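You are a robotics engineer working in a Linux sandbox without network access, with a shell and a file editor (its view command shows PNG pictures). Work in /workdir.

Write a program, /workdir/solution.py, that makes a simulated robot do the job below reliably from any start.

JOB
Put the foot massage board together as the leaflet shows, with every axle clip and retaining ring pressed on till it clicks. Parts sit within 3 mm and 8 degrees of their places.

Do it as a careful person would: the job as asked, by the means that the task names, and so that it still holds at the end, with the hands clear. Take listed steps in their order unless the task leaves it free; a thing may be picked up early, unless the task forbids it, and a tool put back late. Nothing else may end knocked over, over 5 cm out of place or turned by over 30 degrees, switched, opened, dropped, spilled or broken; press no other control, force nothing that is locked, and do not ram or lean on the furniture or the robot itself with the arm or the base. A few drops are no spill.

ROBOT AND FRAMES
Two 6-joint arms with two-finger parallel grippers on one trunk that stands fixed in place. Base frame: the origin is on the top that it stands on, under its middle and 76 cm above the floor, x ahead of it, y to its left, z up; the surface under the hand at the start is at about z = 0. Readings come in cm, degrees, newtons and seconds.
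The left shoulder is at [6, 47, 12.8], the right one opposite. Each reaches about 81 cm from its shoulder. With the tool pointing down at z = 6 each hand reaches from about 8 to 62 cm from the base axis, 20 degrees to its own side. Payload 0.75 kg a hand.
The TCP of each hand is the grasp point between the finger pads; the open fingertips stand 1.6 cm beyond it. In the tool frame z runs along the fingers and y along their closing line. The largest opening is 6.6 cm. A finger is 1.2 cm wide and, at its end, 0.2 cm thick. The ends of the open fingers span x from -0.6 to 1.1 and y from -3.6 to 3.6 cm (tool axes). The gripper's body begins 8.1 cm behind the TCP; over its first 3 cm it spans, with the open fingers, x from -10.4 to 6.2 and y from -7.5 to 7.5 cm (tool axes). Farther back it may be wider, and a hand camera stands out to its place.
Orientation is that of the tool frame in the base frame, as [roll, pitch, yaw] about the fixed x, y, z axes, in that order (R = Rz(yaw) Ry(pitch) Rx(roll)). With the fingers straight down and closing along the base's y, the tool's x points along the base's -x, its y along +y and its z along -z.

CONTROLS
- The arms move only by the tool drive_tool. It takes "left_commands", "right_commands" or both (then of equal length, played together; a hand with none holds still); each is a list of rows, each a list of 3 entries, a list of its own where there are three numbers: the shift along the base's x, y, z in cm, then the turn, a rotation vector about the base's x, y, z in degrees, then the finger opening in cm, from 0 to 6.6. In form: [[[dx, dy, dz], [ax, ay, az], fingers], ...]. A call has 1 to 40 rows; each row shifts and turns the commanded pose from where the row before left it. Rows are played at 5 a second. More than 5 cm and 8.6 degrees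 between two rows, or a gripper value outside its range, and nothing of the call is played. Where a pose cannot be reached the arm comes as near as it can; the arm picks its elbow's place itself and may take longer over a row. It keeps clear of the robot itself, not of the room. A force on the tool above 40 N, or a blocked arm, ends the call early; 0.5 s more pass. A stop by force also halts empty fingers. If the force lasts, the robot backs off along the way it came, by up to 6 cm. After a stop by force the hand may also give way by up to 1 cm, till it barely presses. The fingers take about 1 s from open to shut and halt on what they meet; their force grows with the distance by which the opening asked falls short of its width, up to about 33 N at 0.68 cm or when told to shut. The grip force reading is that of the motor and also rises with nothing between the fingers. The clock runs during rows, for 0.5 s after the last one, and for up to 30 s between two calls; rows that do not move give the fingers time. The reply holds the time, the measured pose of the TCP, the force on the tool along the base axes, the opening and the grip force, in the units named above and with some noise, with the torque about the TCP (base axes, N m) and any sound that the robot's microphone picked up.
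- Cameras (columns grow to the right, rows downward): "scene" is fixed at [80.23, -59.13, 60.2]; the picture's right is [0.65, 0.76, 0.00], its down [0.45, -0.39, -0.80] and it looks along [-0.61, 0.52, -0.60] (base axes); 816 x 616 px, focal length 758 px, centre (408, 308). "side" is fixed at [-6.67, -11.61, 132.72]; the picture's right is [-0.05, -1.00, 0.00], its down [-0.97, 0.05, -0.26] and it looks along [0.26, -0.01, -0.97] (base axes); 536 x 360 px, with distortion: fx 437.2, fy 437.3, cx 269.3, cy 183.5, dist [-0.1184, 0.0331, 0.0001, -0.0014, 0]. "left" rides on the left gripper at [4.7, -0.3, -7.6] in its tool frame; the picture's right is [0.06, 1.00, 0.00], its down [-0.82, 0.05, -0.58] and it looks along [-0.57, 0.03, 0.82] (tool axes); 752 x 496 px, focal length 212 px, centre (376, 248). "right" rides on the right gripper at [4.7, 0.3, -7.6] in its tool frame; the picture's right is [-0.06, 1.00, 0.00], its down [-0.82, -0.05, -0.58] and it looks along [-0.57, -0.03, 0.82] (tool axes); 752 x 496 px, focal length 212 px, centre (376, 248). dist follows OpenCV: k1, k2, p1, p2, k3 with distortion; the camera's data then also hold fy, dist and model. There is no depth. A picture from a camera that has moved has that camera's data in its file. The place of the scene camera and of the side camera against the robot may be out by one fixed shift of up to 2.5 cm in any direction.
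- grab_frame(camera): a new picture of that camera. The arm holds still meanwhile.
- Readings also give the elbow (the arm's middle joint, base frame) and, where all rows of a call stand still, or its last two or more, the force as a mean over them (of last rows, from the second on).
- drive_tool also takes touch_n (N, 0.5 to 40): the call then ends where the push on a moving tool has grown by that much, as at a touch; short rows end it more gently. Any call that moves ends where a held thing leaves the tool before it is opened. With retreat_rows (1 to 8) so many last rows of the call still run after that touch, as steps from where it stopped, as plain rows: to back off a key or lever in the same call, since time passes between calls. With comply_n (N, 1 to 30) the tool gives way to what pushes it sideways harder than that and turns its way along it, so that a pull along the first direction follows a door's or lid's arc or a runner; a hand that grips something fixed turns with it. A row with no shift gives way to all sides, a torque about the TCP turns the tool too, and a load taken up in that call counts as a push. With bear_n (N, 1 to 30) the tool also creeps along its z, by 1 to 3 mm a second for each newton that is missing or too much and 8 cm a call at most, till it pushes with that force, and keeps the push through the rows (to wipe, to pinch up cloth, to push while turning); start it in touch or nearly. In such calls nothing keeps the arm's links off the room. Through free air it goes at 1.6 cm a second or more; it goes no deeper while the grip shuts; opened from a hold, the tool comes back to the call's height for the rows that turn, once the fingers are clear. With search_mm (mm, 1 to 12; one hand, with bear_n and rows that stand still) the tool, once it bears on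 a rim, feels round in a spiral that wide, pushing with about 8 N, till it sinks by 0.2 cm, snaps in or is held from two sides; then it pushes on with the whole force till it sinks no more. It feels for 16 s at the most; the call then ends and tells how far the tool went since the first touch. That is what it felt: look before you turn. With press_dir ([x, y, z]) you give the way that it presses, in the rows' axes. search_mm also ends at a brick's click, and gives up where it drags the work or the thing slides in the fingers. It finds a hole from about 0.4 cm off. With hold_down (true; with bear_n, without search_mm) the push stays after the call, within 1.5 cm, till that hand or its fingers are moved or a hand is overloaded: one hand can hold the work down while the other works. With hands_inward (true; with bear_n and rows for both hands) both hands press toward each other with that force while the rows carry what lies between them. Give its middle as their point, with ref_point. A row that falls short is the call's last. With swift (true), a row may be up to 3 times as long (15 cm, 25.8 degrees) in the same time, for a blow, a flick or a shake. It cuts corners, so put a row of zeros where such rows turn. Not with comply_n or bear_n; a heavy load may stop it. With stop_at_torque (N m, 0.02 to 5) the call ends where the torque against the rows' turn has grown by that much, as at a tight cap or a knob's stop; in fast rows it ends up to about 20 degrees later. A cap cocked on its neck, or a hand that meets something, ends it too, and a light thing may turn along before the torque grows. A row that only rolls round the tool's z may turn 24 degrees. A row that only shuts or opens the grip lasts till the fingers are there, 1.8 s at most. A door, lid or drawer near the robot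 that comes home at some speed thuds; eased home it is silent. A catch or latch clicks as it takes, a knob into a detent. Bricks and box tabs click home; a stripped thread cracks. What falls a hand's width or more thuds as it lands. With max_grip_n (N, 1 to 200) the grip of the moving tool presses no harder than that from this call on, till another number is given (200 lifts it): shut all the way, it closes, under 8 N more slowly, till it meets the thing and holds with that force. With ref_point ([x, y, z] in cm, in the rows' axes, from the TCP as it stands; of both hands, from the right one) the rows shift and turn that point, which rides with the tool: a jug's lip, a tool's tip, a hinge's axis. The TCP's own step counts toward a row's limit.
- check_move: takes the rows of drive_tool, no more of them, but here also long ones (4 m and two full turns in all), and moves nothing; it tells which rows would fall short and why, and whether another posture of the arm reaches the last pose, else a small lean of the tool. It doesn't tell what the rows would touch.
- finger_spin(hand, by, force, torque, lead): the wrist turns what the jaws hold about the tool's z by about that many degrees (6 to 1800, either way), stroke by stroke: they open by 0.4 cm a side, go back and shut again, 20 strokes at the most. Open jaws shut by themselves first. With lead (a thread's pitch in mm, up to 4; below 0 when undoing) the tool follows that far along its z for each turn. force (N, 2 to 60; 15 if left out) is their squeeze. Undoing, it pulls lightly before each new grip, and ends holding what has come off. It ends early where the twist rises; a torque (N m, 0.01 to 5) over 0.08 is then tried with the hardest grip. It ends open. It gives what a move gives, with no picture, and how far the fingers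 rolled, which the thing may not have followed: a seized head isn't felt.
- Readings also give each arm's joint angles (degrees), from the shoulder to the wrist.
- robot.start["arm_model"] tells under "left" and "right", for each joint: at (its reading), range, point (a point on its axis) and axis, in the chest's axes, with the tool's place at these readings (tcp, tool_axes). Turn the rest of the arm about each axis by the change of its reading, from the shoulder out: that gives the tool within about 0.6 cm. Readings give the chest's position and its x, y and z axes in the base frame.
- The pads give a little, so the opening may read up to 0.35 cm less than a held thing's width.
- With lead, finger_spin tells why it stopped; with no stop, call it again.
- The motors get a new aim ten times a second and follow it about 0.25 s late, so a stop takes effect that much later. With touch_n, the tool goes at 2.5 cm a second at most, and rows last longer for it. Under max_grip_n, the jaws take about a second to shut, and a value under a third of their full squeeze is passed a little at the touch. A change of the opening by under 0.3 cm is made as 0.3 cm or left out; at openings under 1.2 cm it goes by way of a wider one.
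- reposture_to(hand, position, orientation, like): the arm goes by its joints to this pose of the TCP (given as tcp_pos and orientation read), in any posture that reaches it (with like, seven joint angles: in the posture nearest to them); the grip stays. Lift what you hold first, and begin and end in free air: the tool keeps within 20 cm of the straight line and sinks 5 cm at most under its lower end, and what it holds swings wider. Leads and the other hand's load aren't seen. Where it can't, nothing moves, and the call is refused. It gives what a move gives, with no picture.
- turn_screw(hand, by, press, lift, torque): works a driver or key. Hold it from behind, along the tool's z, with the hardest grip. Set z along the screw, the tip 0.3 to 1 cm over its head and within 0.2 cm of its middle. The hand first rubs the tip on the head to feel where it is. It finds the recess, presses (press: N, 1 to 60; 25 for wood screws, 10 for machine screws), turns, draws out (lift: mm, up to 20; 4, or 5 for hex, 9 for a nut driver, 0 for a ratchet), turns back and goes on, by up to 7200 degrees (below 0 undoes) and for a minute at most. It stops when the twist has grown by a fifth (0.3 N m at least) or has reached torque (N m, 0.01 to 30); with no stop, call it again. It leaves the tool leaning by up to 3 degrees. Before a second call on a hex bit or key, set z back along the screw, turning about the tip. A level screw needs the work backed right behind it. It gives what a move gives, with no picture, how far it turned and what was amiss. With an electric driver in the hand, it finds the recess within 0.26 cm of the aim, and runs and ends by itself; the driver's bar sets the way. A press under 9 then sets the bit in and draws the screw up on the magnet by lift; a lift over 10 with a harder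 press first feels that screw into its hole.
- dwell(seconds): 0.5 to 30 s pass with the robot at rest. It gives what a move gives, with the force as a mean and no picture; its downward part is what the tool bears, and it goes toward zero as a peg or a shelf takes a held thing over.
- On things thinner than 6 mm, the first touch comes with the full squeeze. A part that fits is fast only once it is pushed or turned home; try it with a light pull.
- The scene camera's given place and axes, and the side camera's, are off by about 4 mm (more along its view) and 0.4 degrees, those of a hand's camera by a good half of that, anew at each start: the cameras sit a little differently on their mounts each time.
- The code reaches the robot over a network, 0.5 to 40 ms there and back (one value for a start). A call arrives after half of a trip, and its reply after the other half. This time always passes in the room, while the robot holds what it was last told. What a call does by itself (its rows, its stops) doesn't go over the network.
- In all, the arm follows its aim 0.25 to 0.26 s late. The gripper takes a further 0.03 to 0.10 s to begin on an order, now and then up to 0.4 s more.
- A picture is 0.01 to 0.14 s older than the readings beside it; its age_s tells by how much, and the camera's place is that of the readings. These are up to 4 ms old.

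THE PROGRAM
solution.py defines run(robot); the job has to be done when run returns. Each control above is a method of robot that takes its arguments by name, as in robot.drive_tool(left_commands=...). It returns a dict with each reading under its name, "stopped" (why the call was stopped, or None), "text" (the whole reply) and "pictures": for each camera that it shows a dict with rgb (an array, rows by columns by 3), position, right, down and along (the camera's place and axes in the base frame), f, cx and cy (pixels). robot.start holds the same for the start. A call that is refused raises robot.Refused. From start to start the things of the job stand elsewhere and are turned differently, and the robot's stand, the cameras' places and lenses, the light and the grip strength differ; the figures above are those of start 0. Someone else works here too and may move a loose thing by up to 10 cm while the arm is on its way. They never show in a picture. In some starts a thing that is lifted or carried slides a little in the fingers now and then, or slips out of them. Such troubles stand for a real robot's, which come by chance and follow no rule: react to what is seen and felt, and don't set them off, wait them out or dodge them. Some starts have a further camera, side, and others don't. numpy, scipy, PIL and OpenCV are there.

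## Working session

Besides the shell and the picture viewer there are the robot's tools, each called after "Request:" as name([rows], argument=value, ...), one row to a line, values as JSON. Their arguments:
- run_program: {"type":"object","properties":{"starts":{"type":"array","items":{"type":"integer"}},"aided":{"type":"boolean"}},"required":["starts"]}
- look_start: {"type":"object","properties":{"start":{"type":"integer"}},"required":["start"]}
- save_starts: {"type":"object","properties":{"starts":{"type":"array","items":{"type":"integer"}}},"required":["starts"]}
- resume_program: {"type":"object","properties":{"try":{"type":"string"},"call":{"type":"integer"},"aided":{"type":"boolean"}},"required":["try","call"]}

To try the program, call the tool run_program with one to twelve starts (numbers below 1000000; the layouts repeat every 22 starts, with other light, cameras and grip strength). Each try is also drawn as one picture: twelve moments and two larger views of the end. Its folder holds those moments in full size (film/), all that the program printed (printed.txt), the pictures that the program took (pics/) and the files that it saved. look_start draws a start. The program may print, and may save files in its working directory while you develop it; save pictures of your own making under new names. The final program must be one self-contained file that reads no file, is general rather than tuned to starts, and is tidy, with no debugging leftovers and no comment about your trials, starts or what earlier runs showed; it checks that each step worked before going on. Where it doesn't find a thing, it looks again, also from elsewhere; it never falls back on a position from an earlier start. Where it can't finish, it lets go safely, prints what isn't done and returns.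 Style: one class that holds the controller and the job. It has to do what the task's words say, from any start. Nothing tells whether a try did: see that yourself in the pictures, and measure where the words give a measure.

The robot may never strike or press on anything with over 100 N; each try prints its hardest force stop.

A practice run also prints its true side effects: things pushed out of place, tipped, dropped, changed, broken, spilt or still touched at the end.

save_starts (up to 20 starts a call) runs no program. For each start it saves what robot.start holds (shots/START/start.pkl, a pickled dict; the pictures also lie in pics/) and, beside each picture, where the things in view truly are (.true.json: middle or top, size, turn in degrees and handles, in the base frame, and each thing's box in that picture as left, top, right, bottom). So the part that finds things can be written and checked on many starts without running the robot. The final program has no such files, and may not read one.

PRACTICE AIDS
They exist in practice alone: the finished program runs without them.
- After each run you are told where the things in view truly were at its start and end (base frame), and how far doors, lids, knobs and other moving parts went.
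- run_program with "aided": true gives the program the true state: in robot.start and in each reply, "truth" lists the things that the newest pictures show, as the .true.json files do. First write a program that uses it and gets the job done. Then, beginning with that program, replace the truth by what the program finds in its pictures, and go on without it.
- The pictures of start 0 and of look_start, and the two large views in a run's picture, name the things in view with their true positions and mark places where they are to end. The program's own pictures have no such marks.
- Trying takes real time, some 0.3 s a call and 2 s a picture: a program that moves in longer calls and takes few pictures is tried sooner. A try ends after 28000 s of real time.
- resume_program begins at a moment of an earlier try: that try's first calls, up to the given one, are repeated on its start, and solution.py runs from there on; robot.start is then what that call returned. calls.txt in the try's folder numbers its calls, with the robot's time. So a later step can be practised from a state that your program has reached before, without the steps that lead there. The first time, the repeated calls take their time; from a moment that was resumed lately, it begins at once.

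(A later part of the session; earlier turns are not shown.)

```bash
cd /workdir && cat src/c_vision.py src/d_search.py src/e_terrain.py
```

```text
# ---------------------------------------------------------------- outlines in pictures

def project(view, points):
    return points[..., :2] / points[..., 2:] * view.f + view.centre


def sample(image, pixels):
    pixels = pixels.astype(np.float32)
    return cv2.remap(image, pixels[..., 0], pixels[..., 1], cv2.INTER_LINEAR,
                     borderMode=cv2.BORDER_REPLICATE)


def grown(mask, radius):
    size = 2 * int(round(radius)) + 1
    return cv2.dilate(mask, cv2.getStructuringElement(cv2.MORPH_ELLIPSE, (size, size)))


def contour(view, points):
    """The corners that outline a convex body in the camera's frame, cut off at the lens."""
    front = points[:, 2] > 1
    if not front.any():
        return None
    if not front.all():
        a, b = points[front][:, None], points[~front][None]
        cuts = a + (b - a) * (a[..., 2:] - 1) / (a[..., 2:] - b[..., 2:])
        points = np.vstack([points[front], cuts.reshape(-1, 3)])
    order = cv2.convexHull(project(view, points).astype(np.float32), returnPoints=False)
    return points[order[:, 0]]


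def silhouette(view, solids, place):
    """Each body's contour and rims; solids may depend on where they are seen from."""
    matrix = inv(view.camera) @ place
    solids = solids(inv(matrix)[:3, 3]) if callable(solids) else solids
    bodies = ([contour(view, points) for points in body] for body in placed(solids, matrix))
    return [body if all(rim is not None for rim in body) else body[:1]
            for body in bodies if body[0] is not None]


def paint(view, solids, place):
    """The mask of the pixels that these solids cover."""
    mask = np.zeros(view.size, np.uint8)
    for body in silhouette(view, solids, place):
        shapes = [cv2.fillConvexPoly(np.zeros_like(mask), np.round(project(view, ring) * 8)
                                     .astype(np.int32), 1, cv2.LINE_8, 3) for ring in body]
        mask |= shapes[0] & ~np.bitwise_and.reduce(shapes[1:]) if body[1:] else shapes[0]
    return mask


def covered(view, things, margin=3):
    """The view with the pixels hidden too that these (solids, pose) cover."""
    mask = np.zeros(view.size, np.uint8)
    for solids, place in things:
        mask |= paint(view, solids, place)
    return Record(**{**vars(view), "hidden": view.hidden | grown(mask, margin)})


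def polygon(view, corners):
    """Pixel corners, side lengths and outward side normals of a contour."""
    start = project(view, corners)
    side = np.roll(start, -1, 0) - start
    length = norm(side, axis=1) + 1e-9
    return start, length, np.c_[side[:, 1], -side[:, 0]] / length[:, None]


def outside(polygons, pixels):
    """Signed pixel distance from a silhouette, capped at 5."""
    distance = np.full(len(pixels), 5.)
    for body in polygons:
        corners = body[0][0]
        near = ((pixels > corners.min(0) - 5) & (pixels < corners.max(0) + 5)).all(1)
        beyond = [(pixels[near] @ normal.T - (normal * start).sum(1)).max(1)
                  for start, _, normal in body]
        own = np.maximum(beyond[0], -np.max(beyond[1:], 0)) if body[1:] else beyond[0]
        distance[near] = np.minimum(distance[near], own)
    return distance


def outline(view, solids, place, spacing):
    """Points along the visible outline (camera frame) and its outward normals there."""
    bodies = silhouette(view, solids, place)
    polygons = [[polygon(view, ring) for ring in body] for body in bodies]
    points, normals = [np.zeros((0, 3))], [np.zeros((0, 2))]
    for body, shapes in zip(bodies, polygons):
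        for number, (ring, (_, length, normal)) in enumerate(zip(body, shapes)):
            ends = np.r_[0, np.cumsum(length)]
            stops = np.arange(spacing / 2, ends[-1], spacing)
            side = np.searchsorted(ends, stops) - 1
            a, b, share = ring[side], np.roll(ring, -1, 0)[side], (stops - ends[side]) / length[side]
            share = share * a[:, 2] / (share * a[:, 2] + (1 - share) * b[:, 2])
            points.append(a + share[:, None] * (b - a))
            normals.append(-normal[side] if number else normal[side])
    points, normals = np.vstack(points), np.vstack(normals)
    pixels = project(view, points)
    keep = ((pixels > 4) & (pixels < np.array(view.size[::-1]) - 5)).all(1)
    for along in (-3, 0, 3):
        column, row = np.round(pixels[keep] + along * normals[keep]).astype(int).T
        keep[keep] = view.hidden[row, column] == 0
    points, normals, pixels = points[keep], normals[keep], pixels[keep]
    on, out, under = outside(polygons, np.vstack(
        [pixels + along * normals for along in (0, 2.5, -1.5)])).reshape(3, -1)
    keep = (abs(on) < .05) & (out > 1.8) & (under < -.3)
    return points[keep], normals[keep]


def edge_offsets(view, colour, pixels, normals, reach):
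    """How far along each normal the colour's edge lies, and whether there is one."""
    steps = np.arange(-reach - 1.5, reach + 1.6, .5)
    profile = sample(view.rgb, pixels[:, None] + steps[:, None] * normals[:, None])
    profile = np.log(profile + 6) @ COLOURS[colour].tone
    wide, narrow = profile[:, :-6] - profile[:, 6:], profile[:, 2:-4] - profile[:, 4:-2]
    steps = steps[3:-3]
    best = np.argmax((wide + narrow) * (1 - .5 * (steps / (reach + .5)) ** 2), 1)
    found = wide[np.arange(len(best)), best] > COLOURS[colour].contrast
    across = steps[best][:, None] + np.linspace(-1.75, 1.75, 8)
    rgb = sample(view.rgb, pixels[:, None] + across[..., None] * normals[:, None])
    rgb = rgb - rgb[:, -1:]
    inner = (rgb * rgb[:, :1]).sum(2) / ((rgb[:, :1] ** 2).sum(2) + 1e-6)
    return steps[best] - 2 + .5 * np.clip(inner, 0, 1).sum(1), found


def edge_clues(view, layers, place, pivot, spacing, reach):
    """Rows of: outline point and its effect on the edge (pivot's frame), offset, found."""
    into, rows = inv(pivot) @ view.camera, [np.zeros((0, 8))]
    for number, (colour, solids) in enumerate(layers):
        if number:
            view = covered(view, [(layers[number - 1][1], place)], 1)
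        points, normals = outline(view, solids, place, spacing)
        if len(points):
            push = np.c_[normals, -(normals * points[:, :2]).sum(1) / points[:, 2]]
            rows.append(np.column_stack([
                apply(into, points), (push * view.f / points[:, 2:]) @ into[:3, :3].T,
                *edge_offsets(view, colour, project(view, points), normals, reach)]))
    return np.vstack(rows)


def fit(views, layers, guess, pivot, spread, reaches, spacing=2., halo=.35):
    """Moves a model until its outline lies on the pictures' edges.

    layers: (colour, solids) from front to back. guess: the model's pose in the base frame.
    It may shift along and turn about the axes of pivot by about spread, and its outline may
    look wider or narrower all round by about halo pixels. The score is the share that fits.
    """
    place, change, prior = guess, np.zeros(6), np.diag(np.r_[spread, halo] ** -2.)
    for reach in reaches:
        clues = np.vstack([edge_clues(view, layers, place, pivot, spacing, reach) for view in views])
        points, push, offset, _ = np.hsplit(clues[clues[:, 7] > 0], (3, 6, 7))
        if len(points) < 10:
            return Record(pose=guess, score=0., edges=0)
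        slope = np.c_[push, np.cross(points - change[:3], push), np.ones(len(push))]
        offset, step = offset[:, 0], np.zeros(7)
        for rounds in range(2, 8):
            weight = 1 / (1 + ((offset - slope @ step) / max(.4, reach / rounds)) ** 2)
            weighted = slope.T * weight / EDGE_NOISE ** 2
            step = np.linalg.solve(weighted @ slope + prior,
                                   weighted @ offset - prior @ np.r_[change, 0])
        change[:3] += step[:3]
        change[3:] = between(np.eye(4), pose(turn=step[3:6]) @ pose(turn=change[3:]))[3:]
        place = pivot @ pose(change[:3], change[3:]) @ inv(pivot) @ guess
    edges = int((abs(offset - slope @ step) < .8).sum())
    known = weighted @ slope
    known = known[:6, :6] - np.outer(known[6, :6], known[6, :6]) / (known[6, 6] + prior[6, 6])
    return Record(pose=place, change=change, score=edges / len(clues), edges=edges,
                  information=known, halo=step[6])


# ---------------------------------------------------------------- searching pictures

def camera_pose(picture):
    axes = np.array([picture[name] for name in ("right", "down", "along")]).T
    return pose(picture["position"], Rotation.from_matrix(axes).as_rotvec())


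def develop(picture):
    return Record(rgb=picture["rgb"].astype(np.float32), size=picture["rgb"].shape[:2],
                  f=picture["f"], centre=np.array([picture["cx"], picture["cy"]]) - .5)


def wood_colour(views):
    """The log colour that the table has in one camera's views."""
    logs = np.log(np.vstack([view.rgb[::6, ::6].reshape(-1, 3) for view in views]) + 6)
    red, blue = logs[:, 0] - logs[:, 1], logs[:, 2] - logs[:, 1]
    return np.median(logs[(red > 0) & (red < .45) & (blue < -.1) & (blue > -.7) & (logs[:, 1] > 4)], 0)


def signs(view, colour):
    """For each pixel: 1 where it has this colour, -1 where not, 0 where it is hidden."""
    logs = np.log(view.rgb + 6) - view.arm.wood
    red, blue, light = logs[..., 0] - logs[..., 1], logs[..., 2] - logs[..., 1], logs[..., 1]
    margins = np.min(COLOURS[colour].test(red, blue, light), 0)
    return np.clip(margins / .08, -1, 1).astype(np.float32) * (1 - view.hidden)


def look_up(view, image, points):
    """The image's values in the directions of a grid of points; 0 outside of the view."""
    points = apply(inv(view.camera), points)
    pixels = np.clip(project(view, np.maximum(points, (-np.inf, -np.inf, .1))), -9, 9999)
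    shown = (pixels > 0).all(-1) & (pixels < view.size[::-1]).all(-1) & (points[..., 2] > 1)
    return sample(image, pixels) * shown


def grid(step, height=0.):
    """The middles of square cells all over the table, at this height."""
    x, y = MAP_CORNER[:, None, None] + (np.indices(np.round(MAP_EXTENT / step).astype(int)) + .5) * step
    return np.dstack([x, y, np.full_like(x, height)])


def nearness(view, points):
    """How much a view counts for these points."""
    return (20 / norm(points - view.camera[:3, 3], axis=-1)) ** 6


def mosaic(views, images, points, blur=0):
    """The views' signs merged over a grid of points, from -1 to 1."""
    votes = np.array([look_up(view, image, points) * nearness(view, points)
                      for view, image in zip(views, images)], np.float32)
    total, weight = (cv2.GaussianBlur(part.sum(0), (0, 0), blur + .1) for part in (votes, abs(votes)))
    return total / (weight + 1e-3)


def plan_view(view, centre, half, cell):
    """A made-up view from the same lens straight down at a level square around centre."""
    side = 2 * int(half / cell) + 1
    plan = Record(camera=pose(view.camera[:3, 3], np.pi * X), size=(side, side), centre=0,
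                  f=(view.camera[2, 3] - centre[2]) / cell)
    plan.centre = side // 2 - project(plan, apply(inv(plan.camera), centre)[0])
    row, column = (np.indices(plan.size) - side // 2) * cell
    plan.points = centre + np.dstack([column, -row, 0 * row])
    return plan


def match(views, layers, poses, centre, radius, reach, cell, band):
    """Slides each pose's silhouette over the table; gives (score, pose), the best first."""
    scores = [0] * len(poses)
    for view in views:
        wide, tight = (plan_view(view, centre, half, cell) for half in (radius + reach, radius))
        for colour, solids in layers:
            image = look_up(view, signs(view, colour), wide.points)
            for number, guess in enumerate(poses):
                inside = paint(tight, solids, guess)
                around = grown(inside, band / cell) - inside
                pattern = np.float32(inside / max(inside.sum(), 1) - around / max(around.sum(), 1))
                scores[number] += cv2.matchTemplate(image, pattern, cv2.TM_CCORR)
    matches = []
    for score, guess in zip(scores, poses):
        row, column = np.array(np.unravel_index(score.argmax(), score.shape)) - len(score) // 2
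        matches.append((score.max() / (2 * len(layers) * len(views)),
                        moved(guess, np.array([column, -row, 0]) * cell)))
    return sorted(matches, key=lambda pair: -pair[0])


def blobs(views, kind):
    """Places where the views agree on a patch of the part's colour and size, the best first."""
    points = grid(.4, kind.rests[0][2, 3] + TRAY_TOP)
    image = mosaic(views, [signs(view, kind.colour) for view in views], points)
    distance = norm(np.indices((37, 37)) - 18, axis=0) * .4
    core, rim = distance < kind.core, abs(distance - kind.radius - .6) < .4
    score = cv2.filter2D(image, -1, np.float32(core / core.sum() - rim / rim.sum())) / 2
    peaks = (score > .25) & (score == grown(score, 5))
    return points[peaks][np.argsort(-score[peaks])]


def best_views(views, point, count):
    """The nearest views that show all that is around a point."""
    def worth(view):
        shown = look_up(view, np.float32(1 - view.hidden), point + lathe([(2, 0)], sides=8)[None])
        return shown.mean() ** 4 * nearness(view, point)

    ranked = sorted(views, key=worth, reverse=True)[:count]
    return [view for view in ranked if worth(view) >= worth(ranked[0]) / 20]


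def refit(views, kind, guess, shift, height=.1, tilt=1.):
    """A resting part's pose from its outline; it may be off by shift and height cm, tilt degrees."""
    turn = [1e-4] * 3 if kind.colour == "steel" else np.array([tilt, tilt, 10]) * DEG
    scale = views[0].f / norm(views[0].camera[:3, 3] - guess[:3, 3])
    return fit(views, [(kind.colour, kind.looks)], guess, pose(guess[:3, 3]),
               np.r_[shift, shift, height, turn], np.geomspace(max(3, 1.5 * shift * scale), 2, 5))


def identify(views, kind, point, floors, tilt):
    """The pose of a part near this point that suits the views best, with its score."""
    views = best_views(views, point, 3)
    poses = [pose((*point[:2], floor), yaw * DEG * Z) @ rest for floor in floors
             for rest, yaws in zip(kind.rests, kind.yaws) for yaw in yaws]
    finds = []
    for overlap, guess in match(views, [(kind.colour, kind.looks)], poses, point,
                                kind.radius + 2.5, 1.5, .12, .45)[:4]:
        found = refit(views, kind, guess, .3, .2, tilt)
        finds.append(Record(kind=kind, pose=found.pose, score=found.score * overlap, tilt=tilt))
    return max(finds, key=lambda part: part.score)


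# ---------------------------------------------------------------- the table as a height map

CELL = .2
MAP_SIZE = tuple(np.round(MAP_EXTENT / CELL).astype(int))


def cells(points):
    """Row and column of the map for points in the base frame."""
    index = ((points[..., :2] - MAP_CORNER) / CELL).astype(int)
    return np.clip(index[..., 0], 0, MAP_SIZE[0] - 1), np.clip(index[..., 1], 0, MAP_SIZE[1] - 1)


def raise_map(heights, solids, place):
    for corners, *_ in placed(solids, place):
        outer = cv2.convexHull(np.int32(np.c_[cells(corners)[::-1]]))
        column, row, width, depth = cv2.boundingRect(outer)
        patch = cv2.fillConvexPoly(np.zeros((depth, width), np.float32), outer - np.int32([column, row]),
                                   float(corners[:, 2].max()))
        window = heights[row:row + depth, column:column + width]
        np.maximum(window, patch, out=window)


def map_ground(views, known):
    """The heights of trays and clutter; known lists the (solids, pose) that are neither."""
    clear, trays = [], []
    for view in views:
        masked, wood = covered(view, known, 4).hidden, signs(view, "wood") > 0
        free = np.uint8((cv2.blur(np.float32(wood), (3, 3)) > .5) | (masked > view.hidden))
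        clear.append(np.float32(cv2.erode(free, np.ones((3, 3)))))
        trays.append(signs(view, "tray") * (wood & (masked == 0)))

    def filled(height):
        points = grid(.8, height)
        return sum(look_up(view, image, points) * (nearness(view, points) > .004)
                   for view, image in zip(views, clear)) < .9

    # At the sides, all that no view sees through and that has support counts as solid. Clutter
    # ahead of the work cannot be seen from behind; it is taken to lean back as the leaflet does.
    foot, x = filled(.5), grid(.8)[..., 0]
    layer, hull = foot & (x > ROBOT_FRONT) & (x < WORK_FRONT), 0.
    for height in np.arange(1, CLUTTER_TOP + 1):
        layer = filled(height) & (cv2.dilate(np.uint8(layer), None, iterations=2) > 0)
        hull = np.where(layer, height + .5, hull)
    ahead = cv2.morphologyEx(np.uint8(foot & (x > WORK_FRONT)), cv2.MORPH_OPEN, np.ones((7, 7)))
    slope = np.cumsum(np.maximum.accumulate(ahead), 0) * .8 * np.tan(LEAFLET_SLOPE)
    tray = TRAY_TOP * (mosaic(views, trays, grid(.4, TRAY_TOP), 2) > 0)
    return np.max([cv2.resize(np.float32(part), MAP_SIZE[::-1], interpolation=cv2.INTER_NEAREST)
                   for part in (hull, np.minimum(slope, 30), tray)], 0)


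def headroom(points, heights):
    """How far the lowest of each set of points is above the map."""
    return (points[..., 2] - heights[cells(points)]).min(-1)


def way_out(tool):
    """The direction, as near to straight up as can be, in which open jaws leave a part."""
    way = Z - tool[2, 1] * tool[:3, 1]
    return way / norm(way)


def corners_of(kind):
    return np.vstack([body[0] for body in kind.solids])
```

```bash
cd /workdir && cat src/f_class.py
```

```text
class Assembly:
    """The controller and the job."""

    def __init__(self, robot):
        self.robot = robot
        self.arms = [self.new_arm(name) for name in ("left", "right")]
        self.boards, self.sightings, self.misfit = [], [], 0.
        self.loose, self.mounted = [], []
        self.ground = np.full(MAP_SIZE, CLUTTER_TOP, np.float32)
        self.doubtful, self.setbacks, self.clicks = False, 0, 0
        self.random = np.random.default_rng(0)

    def new_arm(self, name):
        start = self.robot.start
        shoulder = np.add(start["chest position"], start["arm_model"][name]["point"][1])
        arm = Record(name=name, shoulder=shoulder, side=np.sign(shoulder[1]), lag=np.zeros(6),
                     opening=WIDEST, held=None, parked=False, wood=None,
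                     errors=np.zeros(12), usual=np.zeros(12),
                     doubt=np.r_[1.5 * DEG, [3 * DEG] * 5, .15, .15, .3, [.25 * DEG] * 3])
        self.read(arm, start)
        arm.mount = inv(self.tool(arm)) @ camera_pose(start["pictures"][name])
        return arm

    # ------------------------------------------------------------ moving

    @staticmethod
    def read(arm, reply):
        turn = Rotation.from_euler("xyz", reply[arm.name + "_orientation"], degrees=True)
        arm.joints = inverse(arm.shoulder, pose(reply[arm.name + "_tcp_pos"], turn.as_rotvec()))
        arm.gap, arm.push = reply[arm.name + "_finger_gap"], reply[arm.name + "_contact_force"][2]

    def listen(self, reply):
        self.clicks += "snap" in reply["text"] or "click" in reply["text"]
        return reply

    @staticmethod
    def tool(arm):
        """Where the tool truly is."""
        return forward(arm.shoulder, arm.joints + arm.errors[:6])[0]

    @staticmethod
    def levers(arm):
        """How far the tool moves, along x, y and z, for a turn of each joint."""
        tool, hinges = forward(arm.shoulder, arm.joints + arm.errors[:6])
        return np.cross(hinges[:, 1], tool[:3, 3] - hinges[:, 0]).T

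    @staticmethod
    def solve(arm, tools):
        """The joint readings at which the tool truly has these poses, or comes nearest."""
        joints = inverse(arm.shoulder, tools, STRETCH) - arm.errors[:6]
        return np.clip(joints, LOWEST - 3 * DEG, HIGHEST + DEG)

    @staticmethod
    def reaches(arm, tools):
        joints = inverse(arm.shoulder, tools) - arm.errors[:6]
        return ((joints > LOWEST) & (joints < HIGHEST)).all(-1)

    def command(self, arm, aims, rest):
        """Plays rows through these commanded joint angles; raises InterruptedError at a stop."""
        aim, rows = arm.joints + arm.lag, []
        for stop in aims:
            step = between(*(forward(arm.shoulder, joints - SAG)[0] for joints in (aim, stop)))
            pieces = int(max(norm(step[:3]) / 4.8, norm(step[3:]) / (8.4 * DEG))) + 1
            step, aim = step / pieces, stop
            rows += [[step[:3].tolist(), (step[3:] / DEG).tolist(), arm.opening]] * pieces
        rows += [[[0, 0, 0], [0, 0, 0], arm.opening]] * rest
        for first in range(0, len(rows), 40):
            reply = self.robot.drive_tool(**{arm.name + "_commands": rows[first:first + 40]})
            self.read(arm, self.listen(reply))
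            if reply["stopped"]:
                arm.lag = np.zeros(6)
                raise InterruptedError(reply["stopped"])
        arm.lag = aim - arm.joints

    def drive(self, arm, path, rest=1):
        """Follows a path of joint readings, one a row, leading each joint by its friction."""
        before, last, lag, way, aims = arm.joints, arm.joints, arm.lag, np.zeros(6), []
        for joints in path:
            turning = abs(joints - last) > .04 * DEG
            way = np.where(turning, np.sign(joints - last), way)
            lag = np.where(turning, way * play(joints), lag)
            if not aims and abs(lag - arm.lag).max() > DEG:
                aims.append(last + lag)
            aims.append(joints + lag)
            last = joints
        self.command(arm, aims, rest)
        followed, limit = (abs(arm.joints - before) > .3 * DEG) & (way != 0), play(arm.joints)
        arm.lag = np.where(followed, way * limit, np.clip(arm.lag, -limit, limit))

    def line(self, arm, goal):
        """Moves the tool straight to a pose, by about a centimetre a row."""
        start = self.tool(arm)
        step = between(start, goal)
        count = int(max(norm(step[:3]), norm(step[3:]) * 20)) + 1
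        tools = np.array([moved(start, step * share) for share in np.arange(1, count + 1) / count])
        self.drive(arm, self.solve(arm, tools))

    def nudge(self, arm, goal, onward=(0, 0, 0)):
        """One short step: the big joints make up what is missing to the goal, and all go onward."""
        levers = self.levers(arm)[:, :3]
        miss = goal[:3, 3] - self.tool(arm)[:3, 3]
        step = np.linalg.solve(levers.T @ levers + np.eye(3), levers.T @ miss)
        here, there = self.solve(arm, np.array([goal, moved(goal, onward)]))
        self.drive(arm, [arm.joints + np.r_[step, 0, 0, 0] + there - here])

    def settle(self, arm, goal, within):
        """Corrects the tool's pose until it is within that many cm of the goal."""
        for _ in range(10):
            miss = between(self.tool(arm), goal)
            if norm(miss[3:]) > 1.2 * DEG or norm(miss[:3]) > .6:
                self.line(arm, goal)
            elif norm(miss[:3] * (1, 1, .4)) > within:
                self.nudge(arm, goal)
            else:
                break

    def lower(self, arm, goal, way=Z):
        """Comes down to a pose against this direction in short steps, until there or in touch.

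        Gives the distance that is left.
        """
        left, stalls = (self.tool(arm) - goal)[:3, 3] @ way, 0
        while left > .08 and stalls < 2:
            before, step = left, min(left, .4)
            self.nudge(arm, moved(goal, left * way), -step * way)
            left = (self.tool(arm) - goal)[:3, 3] @ way
            stalls = stalls + 1 if before - left < .3 * step else 0
            if arm.push > 14:
                break
        return left

    def press(self, arm):
        """Pushes straight down, harder step by step, until a click; then eases off."""
        clicks, start = self.clicks, self.tool(arm)[2, 3]
        for _ in range(16):
            if self.clicks > clicks or arm.push > HARDEST_PUSH or start - self.tool(arm)[2, 3] > 1.5:
                break
            self.command(arm, [arm.joints + arm.lag - 3.5 * self.levers(arm)[2] / STIFFNESS], 1)
        self.command(arm, [arm.joints], 1)

    def grip(self, arm, opening):
        """Opens or shuts the fingers and waits for them."""
        rest = 3 + int(abs(arm.gap - opening) * .8)
        arm.opening = float(np.clip(opening, 0, WIDEST))
        self.command(arm, [], rest)

    def back_out(self, arm, distance=5.):
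        tool = self.tool(arm)
        self.line(arm, moved(tool, way_out(tool) * distance))

    def outer_points(self, arm):
        """Points on the hand and on what it holds, in the tool's frame."""
        held = [apply(arm.held.grip, corners_of(arm.held.kind))] if arm.held else []
        return np.vstack([hand_points(arm.gap), hand_points(arm.opening if not held else arm.gap), *held])

    def swing(self, arm, goal):
        """Moves the tool up, across and down to a pose, as low as is safe."""
        def tools_at(path):
            return np.array([forward(arm.shoulder, joints + arm.errors[:6])[0] for joints in path])

        ends, points, heights = np.array([self.tool(arm), goal]), self.outer_points(arm), self.terrain().wide
        for height in range(6, 30, 2):
            raised = ends.copy()
            raised[:, 2, 3] = np.maximum(ends[:, 2, 3], height)
            across = tools_at(np.linspace(*self.solve(arm, raised), 40))
            across[:, 2, 3] = np.maximum(across[:, 2, 3], height)
            if headroom(apply(tools_at(self.solve(arm, across)), points), heights).min() > 1.5:
                break
        tools = np.concatenate([np.linspace(ends[0], raised[0], 5), across, np.linspace(raised[1], ends[1], 5)])
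        steps = np.array([between(a, b) for a, b in zip(tools, tools[1:])])
        length = np.r_[0, np.cumsum(np.maximum(norm(steps[:, :3], axis=1), norm(steps[:, 3:], axis=1) * 28))]
        count = int(length[-1] / 2.5) + 3
        speed = np.minimum(np.minimum(np.arange(count), np.arange(count)[::-1]) + 1, 3)
        stops = length[-1] * np.cumsum(speed) / speed.sum()
        path = [np.interp(stops, length, column) for column in self.solve(arm, tools).T]
        self.drive(arm, np.transpose(path), rest=2)

    def park(self, arm):
        if not arm.parked:
            self.swing(arm, pose(arm.shoulder + (22, 0, 14)) @ DOWN)
            arm.parked = True

    def travel(self, arm, goal):
        """Moves the tool to a pose, with the other arm out of the way."""
        self.park(self.arms[arm is self.arms[0]])
        arm.parked = False
        self.swing(arm, goal)

    # ------------------------------------------------------------ seeing the board

    @staticmethod
    def camera(arm, joints):
        tool, hinges = forward(arm.shoulder, joints + arm.errors[:6])
        return tool @ arm.mount @ pose(arm.errors[6:9], arm.errors[9:]), hinges

    def photograph(self, arm):
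        """Takes a picture with the arm's camera and masks its own fingers."""
        picture = self.listen(self.robot.grab_frame(camera=arm.name))["pictures"][arm.name]
        arm.joints = inverse(arm.shoulder, camera_pose(picture) @ inv(arm.mount))
        view = develop(picture)
        view.arm, view.joints, view.gap = arm, arm.joints, arm.gap
        self.update(view)
        return view

    def update(self, view):
        """Places a view by the arm's latest calibration."""
        view.camera = self.camera(view.arm, view.joints)[0]
        view.tool = forward(view.arm.shoulder, view.joints + view.arm.errors[:6])[0]
        view.hidden = grown(paint(view, fingers(FINGER, view.gap), view.tool), 3)
        view.hidden[-34:] = 1

    def viewpoint(self, arm, target, distance, turn=0., lean=0.):
        """A safe tool pose in reach whose camera looks at the target from about that far."""
        out, points, heights = target - arm.shoulder, self.outer_points(arm), self.terrain().wide
        for distance in distance + np.arange(0, 15, 3):
            for tilt in np.arange(lean, 70 * DEG, 5 * DEG):
                tool = (pose(turn=np.arctan2(out[1], out[0]) * Z) @ pose(turn=(np.pi - tilt) * Y)
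                        @ pose(turn=turn * Z))
                tool[:3, 3] = target - tool[:3, :3] @ (arm.mount[:3, 3] + distance * (Z - .14 * X))
                if self.reaches(arm, tool) and headroom(apply(tool, points), heights) > 3:
                    return tool
        return None

    def look(self, arm, *aim):
        """A view of a target, in a list that is empty if there is no safe place for it."""
        tool = self.viewpoint(arm, *aim)
        if tool is None:
            return []
        self.travel(arm, tool)
        return [self.photograph(arm)]

    def find_mount(self, arm, views):
        """Measures from the open fingertips' outline how the camera sits on the hand."""
        camera = inv(views[0].tool) @ views[0].camera
        views = [Record(**{**vars(view), "camera": camera}) for view in views]
        for view in views:
            view.hidden = 1 - paint(view, fingers([box((0, .5, .6), (3, 3, 3))], view.gap), np.eye(4))
        gap = np.mean([view.gap for view in views])
        found = fit(views, [("dark", fingers([FINGERTIP], gap))], np.eye(4), camera,
                    (.3, .3, .4, 1e-3, 1e-3, 1e-3), (12, 8, 5, 3, 2), halo=.03)
        if found.score > .5:
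            arm.usual[6:9] = arm.errors[6:9] = arm.errors[6:9] - found.change[:3]
            arm.doubt[6:9] = (.03, .03, .05)

    @property
    def board(self):
        x, y, yaw = self.boards[-1]
        return pose((x, y, 0), yaw * Z)

    def on_board(self):
        return [(kind.solids, self.board @ kind.seats[number]) for kind, number in self.mounted]

    def calibrate(self, sightings, boards):
        """The arms' errors and board places that explain these sightings best, and the misfit."""
        arms = [Record(**vars(arm)) for arm in self.arms]
        state = np.r_[arms[0].errors, arms[1].errors, np.ravel(boards)]
        usual = np.r_[arms[0].usual, arms[1].usual, np.ravel(boards)]
        prior = np.r_[arms[0].doubt, arms[1].doubt, np.full(state.size - 24, 100.)] ** -2
        for _ in range(6):
            arms[0].errors, arms[1].errors = state[:12], state[12:24]
            normal, pull = np.diag(prior), prior * (usual - state)
            misfit = (prior * (usual - state) ** 2).sum()
            for seen in sightings:
                camera, hinges = self.camera(arms[seen.arm], seen.joints)
                own, place = 12 * seen.arm, 24 + 3 * seen.board
                x, y, yaw = state[place:place + 3]
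                miss = between(np.eye(4), seen.matrix @ inv(pose((x, y, 0), yaw * Z)) @ camera)
                points, axes = np.vstack([hinges[:, 0], (x, y, 0)]), np.vstack([hinges[:, 1], Z])
                twists = np.hstack([np.cross(axes, camera[:3, 3] - points) @ camera[:3, :3],
                                    axes @ camera[:3, :3]]).T
                slope = np.zeros((6, state.size))
                slope[:, own:own + 12] = np.hstack([twists[:, :6], np.eye(6)])
                slope[:3, place:place + 2], slope[:, place + 2] = -camera[:2, :3].T, -twists[:, 6]
                square = miss @ seen.weight @ miss
                weighted = slope.T @ seen.weight / np.sqrt(1 + square / 20)
                normal, pull = normal + weighted @ slope, pull - weighted @ miss
                misfit += 40 * (np.sqrt(1 + square / 20) - 1)
            step = np.linalg.solve(normal, pull)
            state = state + step
            if step @ pull < .3:
                break
        return state, misfit

    def learn(self, view, found):
        """Adds a sighting of the board, which may have been moved; false if it cannot be right."""
        wobble = np.diag(np.r_[[.06] * 3, [.12 * DEG] * 3] ** 2)
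        weight = inv(inv(found.information + 1e-3 * np.eye(6)) + wobble)
        place = (*found.pose[:2, 3], np.arctan2(found.pose[1, 0], found.pose[0, 0]))
        matrix = inv(view.camera) @ found.pose
        for boards in ([self.boards] if self.boards else []) + [self.boards + [place]]:
            seen = Record(arm=int(view.arm is self.arms[1]), joints=view.joints, matrix=matrix,
                          weight=weight, board=len(boards) - 1)
            state, misfit = self.calibrate(self.sightings + [seen], boards)
            if misfit - self.misfit < 35:
                self.arms[0].errors, self.arms[1].errors = state[:12], state[12:24]
                self.boards, self.misfit = list(state[24:].reshape(-1, 3)), misfit
                self.sightings.append(seen)
                self.update(view)
                view.board = view.camera @ matrix
                return True
        return False

    def see_board(self, view, search=False):
        """Finds the board where it is expected or, with search, anywhere in the picture."""
        def found_at(seen, guess, shift, reaches, least):
            found = fit([seen], BOARD, guess, seen.camera, [shift] * 3 + [2 * shift * DEG] * 3, reaches, 3.)
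            return found.score > .62 and found.edges > least and self.learn(view, found)

        self.update(view)
        held, far = view.arm.held, (16, 12, 8, 5, 3, 2, 2)
        bare = covered(view, [(held.kind.solids, view.tool @ held.grip)] if held else [])
        if self.boards:
            seen = covered(bare, self.on_board())
            if found_at(seen, self.board, .3, (6, 4, 2, 2), 60) or found_at(seen, self.board, 1., far, 120):
                return True
        if not search:
            return False
        ahead = view.camera[:3, 3] + view.camera[:3, :3] @ (0, -.3, 1) * (view.camera[2, 3] - PLATE_TOP)
        poses = [pose((*ahead[:2], 0), yaw * Z) for yaw in np.arange(0, 360, 10) * DEG]
        for _, guess in match([bare], BOARD, poses, np.r_[ahead[:2], PLATE_TOP], 18, 30, .4, 1.2)[:4]:
            parts = [(kind.solids, guess @ kind.seats[number]) for kind, number in self.mounted]
            if found_at(covered(bare, parts), guess, 3., far, 120):
                return True
        return False

    def study_board(self, arm):
        """Views of the board from several sides, which calibrate the arm."""
        views = []
        for along, distance, turn, lean in ((0, 30, 0, 0), (0, 24, 70, 0), (0, 22, -70, 0),
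                                            (0, 20, 0, 25), (6, 18, 0, 0), (-6, 18, 0, 0)):
            target = apply(self.board, np.array([along, 0, PLATE_TOP]))[0]
            for view in self.look(arm, target, distance, turn * DEG, lean * DEG):
                self.see_board(view, search=True)
                views.append(view)
        return views

    # ------------------------------------------------------------ seeing the table

    def sweep(self, arm, x):
        """Views from above along a line over the arm's side of the table, the innermost first."""
        views = []
        for y in arm.side * np.arange(51, -4, -9):
            out = np.array([x, y]) - arm.shoulder[:2]
            turn = np.arctan2(out[1], out[0]) + arm.side * np.pi / 2
            views += self.look(arm, np.array([x, y, PLATE_TOP]), 30, turn)
        return views[::-1]

    def overview(self, x):
        """Sweeps with both arms and finds the board in the views."""
        views = []
        for arm in self.arms:
            own, seen = self.sweep(arm, x), False
            if arm.wood is None:
                arm.wood = wood_colour(own)
                self.find_mount(arm, own)
            for number, view in enumerate(own):
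                seen |= self.see_board(view, search=not seen and number < 4)
            views += own
        return views

    def map_table(self, views):
        for view in views:
            self.update(view)
        things = [(part.kind.solids, part.pose) for part in self.loose]
        self.ground = map_ground(views, things + self.on_board() + [(FITTINGS + PLATE, self.board)])
        raise_map(self.ground, POLE, np.eye(4))
        for arm in self.arms:
            raise_map(self.ground, PEDESTAL, pose(arm.shoulder * (1, 1, 0)))

    def missing(self, kind):
        """How many parts of a kind are neither mounted, held nor known to lie somewhere."""
        known = ([own for own, _ in self.mounted] + [part.kind for part in self.loose]
                 + [arm.held.kind for arm in self.arms if arm.held])
        return len(kind.seats) - sum(own is kind for own in known)

    def take_stock(self, views):
        """Finds the loose parts in these views and maps all else as obstacles."""
        for view in views:
            self.update(view)
        masked = [covered(view, self.on_board() + [(FITTINGS, self.board)], 1) for view in views]
        self.loose, finds = [], []
        for kind in filter(self.missing, KINDS):
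            for point in blobs(masked, kind)[:self.missing(kind) + 5]:
                on_board = (abs(apply(inv(self.board), point)[0, :2]) < (14, 8)).all()
                lie = ((2, 3, 4), 12.) if on_board else ((0, TRAY_TOP), kind.tips)
                finds.append(identify(masked, kind, point, *lie))
        for part in sorted(finds, key=lambda part: -part.score):
            if part.score > .25 and self.missing(part.kind) and all(
                    norm(part.pose[:3, 3] - other.pose[:3, 3]) > 1.5 for other in self.loose):
                self.loose.append(part)
        self.map_table(views)

    def survey(self):
        """Calibrates both arms on a board that stays put meanwhile, and takes stock."""
        for x in (31, 27, 35, 31):
            self.boards, self.sightings, self.misfit = [], [], 0.
            views = self.overview(x)
            if self.boards:
                self.map_table(views)
                views += self.study_board(self.arms[0]) + self.study_board(self.arms[1])
                self.take_stock(views)
                if len(self.boards) == 1:
                    break
        return bool(self.boards)

    def look_again(self):
        """Takes stock anew, from more places as long as parts are missing."""
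        views = []
        for x in (31, 22, 39):
            views += self.overview(x)
            self.take_stock(views)
            if not any(map(self.missing, KINDS)):
                break
        self.doubtful = False

    def see_held(self, view):
        """Measures how the part sits in the fingers, which let it slide and turn between them."""
        held = view.arm.held
        if held.kind.colour != "steel":
            place = view.tool @ held.grip
            pivot = moved(view.tool, place[:3, 3] - view.tool[:3, 3])
            found = fit([view], [(held.kind.colour, held.kind.looks)], place, pivot,
                        (.3, .05, .2, 2 * DEG, 8 * DEG, 2 * DEG), (10, 7, 4, 3, 2, 2))
            if found.score > .45:
                held.grip = inv(view.tool) @ found.pose

    def see_seated(self, view, kind, seat):
        """Whether the view shows a part of this kind sitting in this seat."""
        place = (view.board if self.see_board(view) else self.board) @ seat
        if kind.colour == "steel":
            return (signs(view, "glint")[paint(view, kind.looks, place) > 0] > 0).sum() >= 3
        found = refit([view], kind, place, .2, .3, 5.)
        return (found.score > .4 and norm(found.change[:2]) < .35 and found.change[2] < .6
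                and norm(found.change[3:]) < 9 * DEG)
```

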